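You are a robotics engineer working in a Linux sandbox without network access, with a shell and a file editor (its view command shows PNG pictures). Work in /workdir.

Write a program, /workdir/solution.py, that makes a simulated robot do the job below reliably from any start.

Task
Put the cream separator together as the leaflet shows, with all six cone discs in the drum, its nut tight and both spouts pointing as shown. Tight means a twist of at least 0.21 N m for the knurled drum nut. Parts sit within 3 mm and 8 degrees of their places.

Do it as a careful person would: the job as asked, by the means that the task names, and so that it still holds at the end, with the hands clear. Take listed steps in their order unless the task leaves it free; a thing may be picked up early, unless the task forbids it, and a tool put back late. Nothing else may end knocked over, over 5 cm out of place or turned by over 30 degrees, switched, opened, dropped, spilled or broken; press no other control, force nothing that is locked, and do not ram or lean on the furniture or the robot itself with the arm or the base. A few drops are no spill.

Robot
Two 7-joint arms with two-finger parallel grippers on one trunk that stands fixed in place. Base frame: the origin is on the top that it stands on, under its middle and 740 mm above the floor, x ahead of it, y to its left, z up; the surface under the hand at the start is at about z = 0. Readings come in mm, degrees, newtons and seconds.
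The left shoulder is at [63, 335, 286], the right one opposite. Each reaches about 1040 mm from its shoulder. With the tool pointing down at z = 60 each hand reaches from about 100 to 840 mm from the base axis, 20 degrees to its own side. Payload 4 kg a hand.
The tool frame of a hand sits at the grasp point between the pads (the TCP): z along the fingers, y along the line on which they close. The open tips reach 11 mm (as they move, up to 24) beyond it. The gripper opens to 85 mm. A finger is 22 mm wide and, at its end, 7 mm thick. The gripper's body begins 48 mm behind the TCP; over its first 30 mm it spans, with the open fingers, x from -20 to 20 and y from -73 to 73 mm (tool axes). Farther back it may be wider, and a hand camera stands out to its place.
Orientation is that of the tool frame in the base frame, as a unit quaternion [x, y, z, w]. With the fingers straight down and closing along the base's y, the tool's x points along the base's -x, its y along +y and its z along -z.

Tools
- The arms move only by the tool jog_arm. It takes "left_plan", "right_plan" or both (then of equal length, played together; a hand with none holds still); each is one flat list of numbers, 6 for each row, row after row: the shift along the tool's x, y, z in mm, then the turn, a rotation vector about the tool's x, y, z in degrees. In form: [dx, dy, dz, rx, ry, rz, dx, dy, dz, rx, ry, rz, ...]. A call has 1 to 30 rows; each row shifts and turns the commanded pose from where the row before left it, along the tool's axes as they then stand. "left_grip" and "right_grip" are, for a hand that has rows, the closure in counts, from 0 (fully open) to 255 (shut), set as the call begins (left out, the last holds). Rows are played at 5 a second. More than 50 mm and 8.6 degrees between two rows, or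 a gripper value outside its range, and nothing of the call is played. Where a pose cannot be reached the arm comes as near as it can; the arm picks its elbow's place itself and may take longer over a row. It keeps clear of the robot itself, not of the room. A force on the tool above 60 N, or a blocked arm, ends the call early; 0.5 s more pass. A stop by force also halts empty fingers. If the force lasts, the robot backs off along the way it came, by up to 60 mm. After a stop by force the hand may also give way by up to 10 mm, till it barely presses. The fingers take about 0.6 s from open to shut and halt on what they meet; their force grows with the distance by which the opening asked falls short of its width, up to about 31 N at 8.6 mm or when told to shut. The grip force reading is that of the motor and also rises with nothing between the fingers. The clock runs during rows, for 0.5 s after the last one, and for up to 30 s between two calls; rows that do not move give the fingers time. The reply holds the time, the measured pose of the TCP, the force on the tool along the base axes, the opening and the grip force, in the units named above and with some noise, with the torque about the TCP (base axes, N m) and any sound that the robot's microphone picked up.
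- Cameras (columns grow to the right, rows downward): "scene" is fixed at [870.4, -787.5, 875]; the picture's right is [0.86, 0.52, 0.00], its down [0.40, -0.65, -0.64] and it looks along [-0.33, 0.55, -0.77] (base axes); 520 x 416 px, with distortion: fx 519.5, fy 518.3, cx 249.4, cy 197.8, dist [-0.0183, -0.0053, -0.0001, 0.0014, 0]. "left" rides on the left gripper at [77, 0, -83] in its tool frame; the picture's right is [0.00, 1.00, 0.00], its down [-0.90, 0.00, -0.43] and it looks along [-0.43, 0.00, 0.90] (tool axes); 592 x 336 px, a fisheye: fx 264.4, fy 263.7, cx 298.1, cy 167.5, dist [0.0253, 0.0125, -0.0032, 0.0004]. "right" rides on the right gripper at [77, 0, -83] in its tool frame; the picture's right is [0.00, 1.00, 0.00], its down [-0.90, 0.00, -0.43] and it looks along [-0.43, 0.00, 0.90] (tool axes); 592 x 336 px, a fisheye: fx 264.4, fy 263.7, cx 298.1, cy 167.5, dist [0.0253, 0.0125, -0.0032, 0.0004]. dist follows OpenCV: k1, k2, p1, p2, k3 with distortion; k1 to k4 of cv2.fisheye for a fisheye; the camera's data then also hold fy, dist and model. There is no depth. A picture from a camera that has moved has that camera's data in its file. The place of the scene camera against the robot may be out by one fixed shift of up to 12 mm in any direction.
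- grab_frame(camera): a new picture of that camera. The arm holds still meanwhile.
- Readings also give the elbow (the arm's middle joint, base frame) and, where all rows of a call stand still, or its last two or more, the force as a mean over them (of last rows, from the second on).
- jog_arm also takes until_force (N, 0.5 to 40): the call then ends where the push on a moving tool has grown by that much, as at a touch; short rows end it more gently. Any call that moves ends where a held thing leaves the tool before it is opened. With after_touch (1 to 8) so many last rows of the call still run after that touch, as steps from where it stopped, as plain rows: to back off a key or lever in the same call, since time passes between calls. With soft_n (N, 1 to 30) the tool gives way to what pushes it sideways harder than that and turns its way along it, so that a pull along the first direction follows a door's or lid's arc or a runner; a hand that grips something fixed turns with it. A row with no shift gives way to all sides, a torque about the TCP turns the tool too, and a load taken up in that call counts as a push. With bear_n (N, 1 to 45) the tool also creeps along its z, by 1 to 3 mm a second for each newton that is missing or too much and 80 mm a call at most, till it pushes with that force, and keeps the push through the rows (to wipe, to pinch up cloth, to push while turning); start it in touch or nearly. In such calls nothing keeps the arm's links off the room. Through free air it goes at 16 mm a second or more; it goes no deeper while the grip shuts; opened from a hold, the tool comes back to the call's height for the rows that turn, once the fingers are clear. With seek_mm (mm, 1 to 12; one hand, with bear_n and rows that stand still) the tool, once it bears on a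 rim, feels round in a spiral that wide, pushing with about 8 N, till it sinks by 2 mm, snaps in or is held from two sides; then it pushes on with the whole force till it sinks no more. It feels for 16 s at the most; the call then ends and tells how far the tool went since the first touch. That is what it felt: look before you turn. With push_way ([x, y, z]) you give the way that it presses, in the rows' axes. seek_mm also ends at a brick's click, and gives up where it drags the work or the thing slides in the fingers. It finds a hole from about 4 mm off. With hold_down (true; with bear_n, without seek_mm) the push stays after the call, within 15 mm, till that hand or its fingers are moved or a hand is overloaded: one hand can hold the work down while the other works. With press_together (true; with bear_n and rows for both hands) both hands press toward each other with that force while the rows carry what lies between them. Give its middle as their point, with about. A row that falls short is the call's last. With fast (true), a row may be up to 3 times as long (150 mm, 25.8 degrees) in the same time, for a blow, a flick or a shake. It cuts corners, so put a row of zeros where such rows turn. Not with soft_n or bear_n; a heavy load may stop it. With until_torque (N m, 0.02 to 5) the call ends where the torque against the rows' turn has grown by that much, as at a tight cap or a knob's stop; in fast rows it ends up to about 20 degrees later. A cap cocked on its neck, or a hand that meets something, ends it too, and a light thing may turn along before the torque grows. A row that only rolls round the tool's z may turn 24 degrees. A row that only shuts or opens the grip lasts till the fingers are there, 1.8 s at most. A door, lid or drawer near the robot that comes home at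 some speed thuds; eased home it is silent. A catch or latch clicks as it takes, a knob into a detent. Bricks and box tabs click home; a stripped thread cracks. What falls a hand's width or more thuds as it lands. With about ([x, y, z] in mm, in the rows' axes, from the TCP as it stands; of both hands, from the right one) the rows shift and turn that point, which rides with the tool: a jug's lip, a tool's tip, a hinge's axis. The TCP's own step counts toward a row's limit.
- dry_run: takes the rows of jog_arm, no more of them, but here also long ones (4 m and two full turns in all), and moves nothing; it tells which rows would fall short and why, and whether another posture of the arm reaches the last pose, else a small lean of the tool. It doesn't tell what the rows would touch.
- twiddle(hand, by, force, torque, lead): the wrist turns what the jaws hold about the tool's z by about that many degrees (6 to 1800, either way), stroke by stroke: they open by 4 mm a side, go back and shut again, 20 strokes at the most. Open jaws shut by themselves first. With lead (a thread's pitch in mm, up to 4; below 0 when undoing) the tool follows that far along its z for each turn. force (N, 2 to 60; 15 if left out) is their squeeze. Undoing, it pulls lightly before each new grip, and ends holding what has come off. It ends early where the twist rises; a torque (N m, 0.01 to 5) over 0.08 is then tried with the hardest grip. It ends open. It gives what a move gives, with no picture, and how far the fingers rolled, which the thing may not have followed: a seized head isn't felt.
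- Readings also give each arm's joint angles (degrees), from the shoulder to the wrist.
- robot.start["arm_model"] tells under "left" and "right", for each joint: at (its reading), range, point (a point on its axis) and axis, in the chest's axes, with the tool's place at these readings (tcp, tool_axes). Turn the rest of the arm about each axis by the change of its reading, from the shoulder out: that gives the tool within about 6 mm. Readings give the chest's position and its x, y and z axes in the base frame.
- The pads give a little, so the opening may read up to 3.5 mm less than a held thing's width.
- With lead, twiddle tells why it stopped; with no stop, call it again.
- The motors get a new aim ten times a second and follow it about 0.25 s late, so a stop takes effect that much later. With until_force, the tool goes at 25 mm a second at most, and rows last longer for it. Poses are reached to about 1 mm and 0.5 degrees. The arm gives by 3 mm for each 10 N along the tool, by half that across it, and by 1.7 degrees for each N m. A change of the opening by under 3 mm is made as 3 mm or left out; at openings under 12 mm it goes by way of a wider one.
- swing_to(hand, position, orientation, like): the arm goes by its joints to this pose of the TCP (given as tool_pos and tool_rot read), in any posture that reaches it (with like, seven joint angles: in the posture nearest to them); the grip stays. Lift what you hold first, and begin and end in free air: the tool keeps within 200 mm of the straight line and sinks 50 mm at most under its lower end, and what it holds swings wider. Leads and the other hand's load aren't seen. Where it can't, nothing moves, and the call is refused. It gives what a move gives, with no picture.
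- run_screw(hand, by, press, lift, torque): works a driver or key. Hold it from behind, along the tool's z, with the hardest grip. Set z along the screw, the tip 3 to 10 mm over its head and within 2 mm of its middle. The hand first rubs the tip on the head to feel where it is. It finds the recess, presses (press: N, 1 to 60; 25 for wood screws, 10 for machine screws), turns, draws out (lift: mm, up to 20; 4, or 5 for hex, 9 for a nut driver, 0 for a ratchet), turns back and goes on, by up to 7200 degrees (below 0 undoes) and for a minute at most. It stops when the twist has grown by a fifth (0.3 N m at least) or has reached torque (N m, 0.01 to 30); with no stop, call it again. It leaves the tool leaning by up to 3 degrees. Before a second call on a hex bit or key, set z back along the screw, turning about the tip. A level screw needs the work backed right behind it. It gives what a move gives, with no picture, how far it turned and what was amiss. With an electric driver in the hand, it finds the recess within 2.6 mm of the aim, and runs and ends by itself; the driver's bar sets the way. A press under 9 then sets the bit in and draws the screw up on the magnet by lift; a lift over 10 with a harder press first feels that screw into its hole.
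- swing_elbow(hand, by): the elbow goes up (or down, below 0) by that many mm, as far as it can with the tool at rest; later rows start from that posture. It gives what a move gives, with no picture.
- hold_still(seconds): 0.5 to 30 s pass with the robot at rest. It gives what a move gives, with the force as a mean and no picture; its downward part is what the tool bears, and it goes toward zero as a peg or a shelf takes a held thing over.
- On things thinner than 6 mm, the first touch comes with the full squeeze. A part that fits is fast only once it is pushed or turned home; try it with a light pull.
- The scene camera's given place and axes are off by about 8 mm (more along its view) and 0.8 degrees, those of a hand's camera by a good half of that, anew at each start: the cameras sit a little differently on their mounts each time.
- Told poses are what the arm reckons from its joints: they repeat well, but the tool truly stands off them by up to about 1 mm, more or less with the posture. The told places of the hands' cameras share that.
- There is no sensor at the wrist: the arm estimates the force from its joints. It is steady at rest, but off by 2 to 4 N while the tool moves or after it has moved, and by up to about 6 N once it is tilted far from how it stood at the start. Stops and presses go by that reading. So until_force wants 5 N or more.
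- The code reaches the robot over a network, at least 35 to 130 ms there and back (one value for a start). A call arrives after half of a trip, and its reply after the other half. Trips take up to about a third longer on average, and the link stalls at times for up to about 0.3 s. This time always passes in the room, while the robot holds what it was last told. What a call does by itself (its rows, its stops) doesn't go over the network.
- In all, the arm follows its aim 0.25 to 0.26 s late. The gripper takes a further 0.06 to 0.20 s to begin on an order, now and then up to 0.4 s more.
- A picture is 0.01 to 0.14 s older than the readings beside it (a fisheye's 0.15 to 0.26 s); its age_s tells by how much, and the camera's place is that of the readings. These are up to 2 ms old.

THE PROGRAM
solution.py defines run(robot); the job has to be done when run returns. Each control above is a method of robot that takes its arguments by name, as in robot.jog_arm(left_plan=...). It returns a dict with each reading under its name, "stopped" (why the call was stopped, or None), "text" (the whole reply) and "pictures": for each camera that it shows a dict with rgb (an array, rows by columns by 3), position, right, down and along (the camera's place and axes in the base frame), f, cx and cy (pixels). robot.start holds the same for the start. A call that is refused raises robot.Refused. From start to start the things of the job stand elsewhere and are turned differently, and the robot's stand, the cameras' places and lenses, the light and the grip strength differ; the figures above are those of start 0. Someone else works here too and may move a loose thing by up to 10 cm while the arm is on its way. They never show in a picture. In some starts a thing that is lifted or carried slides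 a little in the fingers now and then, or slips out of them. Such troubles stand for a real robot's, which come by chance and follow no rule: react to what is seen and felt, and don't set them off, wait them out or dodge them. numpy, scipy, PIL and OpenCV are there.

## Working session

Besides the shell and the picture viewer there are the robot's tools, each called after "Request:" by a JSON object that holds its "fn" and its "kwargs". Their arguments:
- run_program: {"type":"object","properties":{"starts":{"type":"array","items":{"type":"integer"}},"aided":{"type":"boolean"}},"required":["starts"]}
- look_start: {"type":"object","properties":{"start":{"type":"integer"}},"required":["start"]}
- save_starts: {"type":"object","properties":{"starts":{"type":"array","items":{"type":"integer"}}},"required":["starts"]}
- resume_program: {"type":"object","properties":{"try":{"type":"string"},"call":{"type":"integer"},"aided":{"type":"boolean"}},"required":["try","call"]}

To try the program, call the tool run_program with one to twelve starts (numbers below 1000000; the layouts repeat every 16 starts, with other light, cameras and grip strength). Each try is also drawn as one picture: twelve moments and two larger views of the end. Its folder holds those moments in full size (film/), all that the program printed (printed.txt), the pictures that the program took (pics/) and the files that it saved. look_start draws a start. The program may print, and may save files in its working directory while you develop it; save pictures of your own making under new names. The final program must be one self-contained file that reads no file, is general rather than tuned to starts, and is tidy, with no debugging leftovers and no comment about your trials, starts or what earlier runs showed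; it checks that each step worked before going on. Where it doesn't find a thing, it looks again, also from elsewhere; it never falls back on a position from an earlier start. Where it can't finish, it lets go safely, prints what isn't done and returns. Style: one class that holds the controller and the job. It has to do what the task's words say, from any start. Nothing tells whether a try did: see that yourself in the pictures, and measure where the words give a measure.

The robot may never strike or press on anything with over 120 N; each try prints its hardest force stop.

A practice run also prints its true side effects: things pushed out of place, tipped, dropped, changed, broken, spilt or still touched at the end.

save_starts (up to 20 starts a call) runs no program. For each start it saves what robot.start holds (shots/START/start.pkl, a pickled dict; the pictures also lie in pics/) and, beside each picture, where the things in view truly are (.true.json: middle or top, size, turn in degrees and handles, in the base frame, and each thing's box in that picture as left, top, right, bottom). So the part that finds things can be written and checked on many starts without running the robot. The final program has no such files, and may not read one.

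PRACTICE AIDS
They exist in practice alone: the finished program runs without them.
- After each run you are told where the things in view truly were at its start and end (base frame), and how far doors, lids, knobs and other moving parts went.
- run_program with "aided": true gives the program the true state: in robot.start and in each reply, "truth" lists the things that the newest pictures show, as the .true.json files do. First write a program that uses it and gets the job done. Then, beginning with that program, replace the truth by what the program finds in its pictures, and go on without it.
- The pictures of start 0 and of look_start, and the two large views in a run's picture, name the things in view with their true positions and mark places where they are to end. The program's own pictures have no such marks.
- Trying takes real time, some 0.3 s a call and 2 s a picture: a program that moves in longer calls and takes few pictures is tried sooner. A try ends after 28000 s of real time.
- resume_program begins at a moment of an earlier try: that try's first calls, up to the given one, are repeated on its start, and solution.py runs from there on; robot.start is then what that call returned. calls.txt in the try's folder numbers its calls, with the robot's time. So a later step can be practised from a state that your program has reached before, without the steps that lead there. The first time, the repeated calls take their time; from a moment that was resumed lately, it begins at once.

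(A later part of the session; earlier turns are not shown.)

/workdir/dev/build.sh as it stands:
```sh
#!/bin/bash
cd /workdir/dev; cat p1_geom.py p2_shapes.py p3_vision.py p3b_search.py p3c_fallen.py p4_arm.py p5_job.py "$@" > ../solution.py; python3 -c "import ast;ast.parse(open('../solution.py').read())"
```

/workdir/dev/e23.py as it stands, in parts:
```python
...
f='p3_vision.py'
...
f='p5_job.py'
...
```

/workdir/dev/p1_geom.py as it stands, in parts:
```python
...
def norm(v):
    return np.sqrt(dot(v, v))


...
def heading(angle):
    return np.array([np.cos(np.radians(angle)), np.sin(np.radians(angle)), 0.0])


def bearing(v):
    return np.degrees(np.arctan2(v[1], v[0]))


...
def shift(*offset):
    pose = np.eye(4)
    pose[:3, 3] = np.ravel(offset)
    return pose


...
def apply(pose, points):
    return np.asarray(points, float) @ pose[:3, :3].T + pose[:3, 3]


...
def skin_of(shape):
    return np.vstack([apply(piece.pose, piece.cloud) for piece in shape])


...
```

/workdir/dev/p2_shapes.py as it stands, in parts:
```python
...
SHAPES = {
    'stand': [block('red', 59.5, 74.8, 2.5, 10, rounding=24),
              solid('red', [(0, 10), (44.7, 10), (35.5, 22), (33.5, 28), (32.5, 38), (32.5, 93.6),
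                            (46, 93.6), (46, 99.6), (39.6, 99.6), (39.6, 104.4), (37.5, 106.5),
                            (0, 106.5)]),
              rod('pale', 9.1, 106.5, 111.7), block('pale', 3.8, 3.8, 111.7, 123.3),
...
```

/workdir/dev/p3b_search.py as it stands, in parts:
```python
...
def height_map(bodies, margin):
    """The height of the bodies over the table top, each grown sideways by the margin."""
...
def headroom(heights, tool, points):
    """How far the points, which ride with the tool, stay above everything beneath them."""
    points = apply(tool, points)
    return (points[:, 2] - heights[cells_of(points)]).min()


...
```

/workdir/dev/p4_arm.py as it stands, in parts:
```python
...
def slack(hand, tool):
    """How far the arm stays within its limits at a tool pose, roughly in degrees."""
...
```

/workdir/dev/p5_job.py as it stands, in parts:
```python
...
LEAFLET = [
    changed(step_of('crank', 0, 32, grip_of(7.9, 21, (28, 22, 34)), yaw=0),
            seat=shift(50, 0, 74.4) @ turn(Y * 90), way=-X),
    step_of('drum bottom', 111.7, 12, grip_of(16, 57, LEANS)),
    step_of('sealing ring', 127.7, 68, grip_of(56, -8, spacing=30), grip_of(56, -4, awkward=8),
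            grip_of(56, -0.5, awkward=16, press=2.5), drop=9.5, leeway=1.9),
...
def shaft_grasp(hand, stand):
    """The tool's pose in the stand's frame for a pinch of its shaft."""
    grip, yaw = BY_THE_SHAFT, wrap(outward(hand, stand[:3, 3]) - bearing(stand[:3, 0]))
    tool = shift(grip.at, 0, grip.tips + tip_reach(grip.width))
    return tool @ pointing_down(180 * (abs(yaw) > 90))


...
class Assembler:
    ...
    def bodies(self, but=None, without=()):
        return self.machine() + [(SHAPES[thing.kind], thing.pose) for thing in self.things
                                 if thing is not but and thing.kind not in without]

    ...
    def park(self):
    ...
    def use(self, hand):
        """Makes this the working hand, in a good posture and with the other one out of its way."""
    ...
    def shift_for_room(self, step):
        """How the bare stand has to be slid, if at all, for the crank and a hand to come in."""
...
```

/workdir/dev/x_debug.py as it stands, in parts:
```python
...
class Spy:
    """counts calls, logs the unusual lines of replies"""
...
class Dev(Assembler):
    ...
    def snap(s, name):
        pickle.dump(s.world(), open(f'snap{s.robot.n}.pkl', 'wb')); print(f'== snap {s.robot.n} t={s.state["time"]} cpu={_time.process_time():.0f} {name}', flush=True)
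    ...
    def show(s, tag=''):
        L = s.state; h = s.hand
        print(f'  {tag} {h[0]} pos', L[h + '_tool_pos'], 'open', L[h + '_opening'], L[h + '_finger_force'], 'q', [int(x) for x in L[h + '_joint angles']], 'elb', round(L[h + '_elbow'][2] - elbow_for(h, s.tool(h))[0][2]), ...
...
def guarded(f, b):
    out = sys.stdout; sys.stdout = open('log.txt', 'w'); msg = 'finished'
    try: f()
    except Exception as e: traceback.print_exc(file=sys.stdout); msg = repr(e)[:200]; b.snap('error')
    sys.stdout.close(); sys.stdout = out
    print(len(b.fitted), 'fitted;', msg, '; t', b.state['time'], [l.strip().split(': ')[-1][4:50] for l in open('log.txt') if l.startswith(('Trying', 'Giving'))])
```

```bash
cd /workdir/dev; cat t73.py; cat x_debug.py
```

```text
"""random shifts of the stand to free places: is there room for the crank, or can it be made; do all later plans exist"""
exec(open('t60.py').read().split("if __name__")[0])
import time
def clear(b,step,m=3):
    grip, around = step.grips[0], b.bodies(b.known('crank'))[1:]
    held = inverse(crank_grasp(grip.leans[0]))
    body = np.vstack([hand_points(grip.width), apply(held, skin_of(SHAPES["crank"]))])
    points = np.vstack([apply(raised(b.seat_for(step, held, 0, before), up), body) for before, up in ((0, 0), (step.entry + 3, 0), (step.entry + 15, 5))])
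    return headroom(height_map(around,m),np.eye(4),points)>2
runs={}
for run in sorted(glob.glob('/workdir/runs/06[35]_start*')+glob.glob('/workdir/runs/05[78]_start*')):
    runs[int(run.split('start')[1])%16]=run
part=int(sys.argv[1]); N=int(sys.argv[2])
for lay in range(part,16,2):
    run=runs[lay]; rng=np.random.default_rng(lay); b=world(run); s0=b.stand; things=list(b.things); step=LEAFLET[0]
    if lay==14: s0=world('/workdir/runs/058_start174').stand
    free=height_map(b.bodies()[1:],4); res=[]
    while len(res)<N:
        d=heading(rng.uniform(0,360))*rng.uniform(55,100); b.stand=shift(d)@s0; b.things=list(things); b.fitted=[]
        if headroom(free,b.stand,skin_of(SHAPES['stand']))<-1: continue
        tag='ok'; b.hand='left'; b.load=1; t=time.time(); o=b.shift_for_room(step); b.load=None; t=time.time()-t
        if o.any():
            sl={h:round(min(slack(h,shift(k)@b.stand@shaft_grasp(h,b.stand)@shift(0,0,-up)) for k in (0*o,o) for up in (0,70))) for h in HANDS}
            room=headroom(height_map(b.bodies()[1:],3),b.stand@shaft_grasp('right',b.stand),hand_points(27))
            tag=f'{o[0]:.0f},{o[1]:.0f}'
            if sl['right']<3 or room<2 or t>3: print(lay,d[:2].round(),tag,sl,round(room),round(t,1))
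            b.stand=shift(o)@b.stand
        if not clear(b,step): tag='STUCK'
        bad=[]
        for st in LEAFLET:
            th=b.known(st.kind)
            if st.kind!='cone disc' or True:
                p=b.plan(st,th)
                if p is None: bad.append(st.kind.upper())
                elif not p.direct and st.kind!='skim milk spout': bad.append(st.kind)
                if p: b.hand=p.hand
            b.forget(th); b.fitted.append(st)
        res.append(tag)
        if bad or tag=='STUCK': print(lay,d[:2].round(),tag,bad,flush=True)
    print('layout',lay,s0[:2,3].round(),res,flush=True)

import pickle, time as _time, traceback, sys
np.set_printoptions(suppress=True, linewidth=200, precision=2)
def fmt(p): return f'{p[:3,3].round(1)} z{(p[:3,2][:2]*57.3).round(1)} yaw {bearing(p[:3,0]):.1f}'
class Spy:
    """counts calls, logs the unusual lines of replies"""
    def __init__(s, robot, n=0): s.r, s.n, s.start, s.Refused = robot, n, robot.start, robot.Refused; s.truth = {}; s.last = robot.start
    def __getattr__(s, name):
        def call(**kw):
            try: L = getattr(s.r, name)(**kw)
            finally: s.n += 1
            s.last = L
            extra = [l for l in L['text'].split('\n') if l and not l.startswith(('left_', 'right_', 'chest', 'time', 'truth', 'hardest', 'stops so')) and 'joints allow' not in l]
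            if extra and name != 'grab_frame': print(f'   ![{s.n}]', ' | '.join(extra).replace('the force on the tool changed by as much as was asked; the commanded pose now lies on the row\'s line, as far along as the tool got', 'touch')[:420])
            return L
        return call
_best_fit = best_fit
def best_fit(views, kind, *a):
    p, sc = _best_fit(views, kind, *a); print(f'  fit {kind} {sc:.2f}', fmt(p)); return p, sc
_fit_anyhow = fit_anyhow
def fit_anyhow(views, kind, place, extent, *a):
    p, sc = _fit_anyhow(views, kind, place, extent, *a); print(f'  anyhow e{extent} {sc:.2f}', middle_of(kind, p).round(), f'tilt {tilt_of(p):.0f}', flush=True); return p, sc
class Dev(Assembler):
    tag = ''
    def look(s):
        v = super().look(); L = s.robot.last; hand = s.hand
        s.pname = f'p{s.robot.n:04d}_{hand[0]}_{s.tag}'.replace(' ', '_')
        pickle.dump(dict(pic=L['pictures'][hand], hand=hand, truth=L.get('truth'), read={k: x for k, x in s.state.items() if k not in ('pictures', 'truth')}, world=s.world()), open(s.pname + '.pkl', 'wb'))
        return v
    def world(s): return {k: x for k, x in vars(s).items() if k not in ('robot', 'state', 'view', 'fitted')} | {'count': len(s.fitted)}
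    def snap(s, name):
        pickle.dump(s.world(), open(f'snap{s.robot.n}.pkl', 'wb')); print(f'== snap {s.robot.n} t={s.state["time"]} cpu={_time.process_time():.0f} {name}', flush=True)
    def restore(s, f):
        vars(s).update(pickle.load(open(f, 'rb'))); s.tried = []; s.lost = getattr(s, 'lost', None); [vars(t).setdefault('fallen', False) for t in s.things]; s.fitted = LEAFLET[:s.count]; s.robot.n = int(f.split('snap')[-1][:-4])
    def show(s, tag=''):
        L = s.state; h = s.hand
        print(f'  {tag} {h[0]} pos', L[h + '_tool_pos'], 'open', L[h + '_opening'], L[h + '_finger_force'], 'q', [int(x) for x in L[h + '_joint angles']], 'elb', round(L[h + '_elbow'][2] - elbow_for(h, s.tool(h))[0][2]), 'n', s.robot.n)
    def tru(s, name, near=None):
        T = [t for t in s.robot.last.get('truth') or [] if name in t['name'] and (name != 'float' or t['name'] == name)]
        if near is not None: T = sorted(T, key=lambda t: np.linalg.norm(np.array(t['centre']) - near))[:1]
        return [f"T{t['centre']} y{t['yaw']} t{t['tilt']} z{t['foot_top_z']}" for t in T]
    def calibrate_hand(s, known):
        r = super().calibrate_hand(known); d = inverse(MOUNT) @ s.mount[s.hand]; print(f'  cal {s.hand} {r:.2f} offset', s.offset[s.hand], d[:3, 3], rotation_vector(d), fmt(s.stand), s.tru('stand')); return r
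    def survey(s): s.tag = 'survey'; super().survey(); s.snap('survey')
    def plan(s, step, thing):
        p = super().plan(step, thing); print(*((f'  plan {p.hand} merit {p.merit:.1f} wide {p.wide:.0f} grip {p.grip.width}/{p.grip.tips} lean {lean_of(p.grasp):.0f}', fmt(thing.pose @ p.grasp)) if p else ['  NO PLAN'])); return p
    def locate(s, thing):
        try: r = super().locate(thing); print(f'  moved {r:.1f}', end=''); return r
        finally: print('  loc', s.pname, s.tru(thing.kind, thing.pose[:3, 3]))
    def pick(s, step): super().pick(step); s.show('picked')
    def unfold(s): s.show('unfold'); super().unfold(); s.show('unfolded')
    def sight_load(s, view, sw):
        a = s.load.held; r = super().sight_load(view, sw); d = s.load.held @ inverse(a)
        print(f'  held {r:.2f} d', (s.load.held - a)[:3, 3].round(1), rotation_vector(d).round(1), 'open', s.opening(), s.pname, s.tru(s.load.kind, s.tool()[:3, 3]), (view.tool @ s.load.held)[:3, 3].round(1)); return r
    def sight_machine(s, view, others):
        b = s.stand; r = super().sight_machine(view, others); print(f'  stand {r:.2f} d', (s.stand - b)[:3, 3].round(1), 'drift', s.drift()[:2].round(1), f'yaw {bearing(s.stand[:3,0]):.1f}', s.tru('stand')); return r
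    def push(s, goal, way, force):
        r = super().push(goal, way, force); print(f'  push short {r:.1f} off', (s.tool() - goal)[:3, 3].round(1), 'F', s.state[s.hand + '_force'], 'n', s.robot.n); return r
    def lift_ring(s, step):
        o = s.opening()
        try: super().lift_ring(step)
        finally: print('  ring', o, s.opening(), s.pname, s.tru('ring'))
    def sight_seated(s, step, height=0):
        r = super().sight_seated(step, height); seat = s.stand @ step.seat
        print(f'  check {LAST[0]:.2f}', fmt(inverse(seat) @ r), f'misfit {misfit(step, inverse(s.stand) @ r):.1f}', 'abs', (r[:2, 3] - s.axis[:2]).round(1), s.pname, s.tru(step.kind, seat[:3, 3] + 8 * Z)); return r
    def meeting(s, *a):
        p = super().meeting(*a)
        if s.load: print(*((f'  meeting {p.hand} merit {p.merit:.1f} wide {p.wide:.0f} grip {p.grip.width} lean {lean_of(p.grasp):.0f} tilts {lean_of(p.pose @ inverse(a[3])):.0f} {lean_of(p.pose @ p.grasp):.0f}',) if p else ['  NO MEETING']))
        return p
    def sight_offered(s, thing, views):
        a = thing.pose; s.show('offered')
        with s.other_hand(): s.show('taker')
        r = super().sight_offered(thing, views); print(f'  offered {r:.2f} d', (thing.pose - a)[:3, 3].round(1), rotation_vector(thing.pose @ inverse(a)).round(1), s.pname, s.tru(thing.kind, a[:3, 3]), middle_of(thing.kind, thing.pose).round(1)); return r
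    def hand_over(s, plan): super().hand_over(plan); s.show('handed')
    def examine(s, *a):
        p, sc = super().examine(*a); print(f'  examined {sc:.2f}', s.pname); return p, sc
    def drag(s, thing): print('  DRAG', len(list(s.ways_to_drag(thing)))); super().drag(thing); s.show('dragged')
    def set_fingers(s, o):
        super().set_fingers(o)
        if o == 0 and s.tag != 'drum nut': print('  shut', s.opening())
    def set_down(s, step, for_good=False): print('  SET DOWN'); super().set_down(step, for_good)
    def place_for_load(s, step, for_good):
        p = super().place_for_load(step, for_good); print('  place', fmt(p), f'tilt {tilt_of(p):.0f} tool', fmt(p @ inverse(s.load.held))); return p
    def hunt(s, step, place):
        print('  HUNT', place.round()); p = super().hunt(step, place); print('  found', fmt(p), f'tilt {tilt_of(p):.0f}', s.tru(step.kind, p[:3, 3])); return p
    def fit(s, step):
        s.tag = step.kind; print('--', len(s.fitted), step.kind); super().fit(step); s.snap(step.kind)
    def recover(s, attempt):
        s.show('trouble'); print('   ', s.tru(s.tag, s.tool()[:3, 3])); s.snap('trouble'); super().recover(attempt)
LAST = [0]; _refine = refine
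def refine(*a):
    r = _refine(*a); LAST[0] = r[1]; return r
def guarded(f, b):
    out = sys.stdout; sys.stdout = open('log.txt', 'w'); msg = 'finished'
    try: f()
    except Exception as e: traceback.print_exc(file=sys.stdout); msg = repr(e)[:200]; b.snap('error')
    sys.stdout.close(); sys.stdout = out
    print(len(b.fitted), 'fitted;', msg, '; t', b.state['time'], [l.strip().split(': ')[-1][4:50] for l in open('log.txt') if l.startswith(('Trying', 'Giving'))])
```

```bash
cd /workdir/dev; mkdir -p old/c19; cp p*.py x_debug.py e25.py old/c19/
cat > e25.py <<'EOF'
class Moved(Dev):
    def survey(s):
        super().survey()
        near, foot = height_map(s.bodies()[1:], 5), apply(s.stand, skin_of(SHAPES['stand']))
        old, found = s.stand, []
        for _ in range(60):
            d = heading(s.rng.uniform(0, 360)) * s.rng.uniform(55, 100)
            if not all(headroom(near, shift(k * d), foot) > -1 for k in np.linspace(0.05, 1, 14)): continue
            s.stand = shift(d) @ old; hand = s.hand; s.hand = 'left'; s.load = 1
            o = s.shift_for_room(LEAFLET[0]); s.load = None; s.hand = hand; s.stand = old
            if min(slack('right', shift(k * d) @ old @ shaft_grasp('right', old)) for k in (0, 1)) < 2: continue
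            found.append((norm(o), d, o))
            if len(found) > 7: break
        if not found: print('  no free place'); return
        _, d, o = max(found, key=lambda f: (f[0] > 0) * (1 + abs(f[2][0]) / 30) + s.rng.uniform())
        print('  INJECT', s.mode, d, 'expect', o)
        s.use('right')
        s.slide_stand(d); s.park(); print('  slid', (s.stand - old)[:3, 3], bearing(s.stand[:3, 0]) - bearing(old[:3, 0]))
        if s.mode == 'surprise': s.stand, s.axis = old, old[:3, 3]
        s.snap('injected')
    def play(s, rows, opening=None, **o):
        r = super().play(rows, opening, **o)
        if s.verbose: s.show(f'row F {s.state[s.hand + "_force"]} T {s.state[s.hand + "_wrist_torque"]}')
        return r
    verbose = False
    def slide_stand(s, d):
        s.verbose = True; old = s.stand
        try: super().slide_stand(d)
        finally: s.verbose = False; print('  SLIDE asked', d, 'got', (s.stand - old)[:3, 3], f'turn {bearing(s.stand[:3, 0]) - bearing(old[:3, 0]):.1f}')
    def make_room(s, step):
        print('  room', s.shift_for_room(step)); super().make_room(step)
def run(robot):
    b = Moved(Spy(robot))
    b.rng = np.random.default_rng(int(abs(robot.start['right_joint angles'][0] * 1000 + robot.start['pictures']['scene']['f'] * 100)))
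    u = b.rng.uniform()
    b.mode = 'surprise' if u < 0.75 else 'leave'
    print(b.mode)
    LEAFLET[:] = [LEAFLET[k] for k in (0, 1)]
    guarded(b.run, b)
EOF
./build.sh x_debug.py e25.py; cat mock.py | head -40
```

```text
"""kinematic stand-in: catches crashes only"""
import sys, os, pickle, glob, numpy as np
from scipy.spatial.transform import Rotation
G={}; exec(compile(open('/workdir/solution.py').read(),'solution.py','exec'),G)
S=int(sys.argv[1]); stand,things=pickle.load(open(f'/workdir/dev/world{S}.pkl','rb'))
class Mock:
    Refused=type('Refused',(Exception,),{})
    def __init__(s,d):
        s.s=pickle.load(open('/workdir/shots/4/start.pkl','rb')); s.pic={h:pickle.load(open(f'{d}/{h[0]}_over0.pkl','rb'))['pic'] for h in('left','right')}
        s.s.update(stopped=None,text=''); s.start=dict(s.s); s.rows=0
    def pose(s,h):
        p=G['shift'](s.s[h+'_tool_pos']); p[:3,:3]=Rotation.from_quat(s.s[h+'_tool_rot']).as_matrix(); return p
    def jog_arm(s,**k):
        for h in('left','right'):
            if h+'_plan' in k:
                p=s.pose(h); R=np.reshape(k[h+'_plan'],(-1,6)); assert len(R)<=30
                for r in R:
                    assert np.linalg.norm(r[:3])<=50 and (np.linalg.norm(r[3:])<=8.6 or np.linalg.norm(r[3:5])<1e-6 and abs(r[5])<=24),r
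                    p=p@G['motion'](r)
                    if G['slack'](h,p)<-2: print('SLACK',h,round(G['slack'](h,p)),p[:3,3].round())
                s.s[h+'_elbow']=G['elbow_for'](h,p)[0]; s.s[h+'_tool_pos']=list(p[:3,3]); s.s[h+'_tool_rot']=Rotation.from_matrix(p[:3,:3]).as_quat(); s.s['time']+=.2*len(R)+.6
                if h+'_grip' in k: s.s[h+'_opening']=85.3-.3345*k[h+'_grip'] if k[h+'_grip']<255 else W[0]; s.s[h+'_finger_force']=.5
        return dict(s.s,stopped=None)
    def grab_frame(s,camera):
        P=dict(s.pic[camera]); c=s.pose(camera)@G['MOUNT']; P.update(position=c[:3,3],right=c[:3,0],down=c[:3,1],along=c[:3,2],rgb=np.full_like(P['rgb'],128))
        return dict(s.s,pictures={camera:P})
    def swing_elbow(s, **k): return s.jog_arm(**{k["hand"] + "_plan": [0] * 6})
    def swing_to(s,hand,position,orientation,**k): s.s[hand+'_tool_pos']=position; s.s[hand+'_tool_rot']=orientation; s.s[hand+'_elbow']=[0,0,900]; return dict(s.s)
    def twiddle(s,**k): return dict(s.s,stopped='rose to the torque',**{'fingers rolled':3})
    def __getattr__(s,n): return lambda **k: dict(s.s)
W=[0]; _plan=G['Assembler'].plan
def plan(s,st,th):
    p=_plan(s,st,th)
    if p and not s.load: W[0]=p.grip.width
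    return p
G['Assembler'].plan=plan; G['aimed']=lambda v,k,p,o:(p,.6)
B=[]; A=G['Assembler']; init=A.__init__
A.__init__=lambda s,r:(init(s,r),B.append(s))[0]
G['mount_from_pads']=lambda v:G['MOUNT']; G['slide']=lambda v,sh,p,o,*a,**k:-np.linalg.norm(o,axis=1)
G['nudged']=lambda v,sh,p,*a,**k:G['raised'](p,8) if len(a[1])==7*7*19 else p
```

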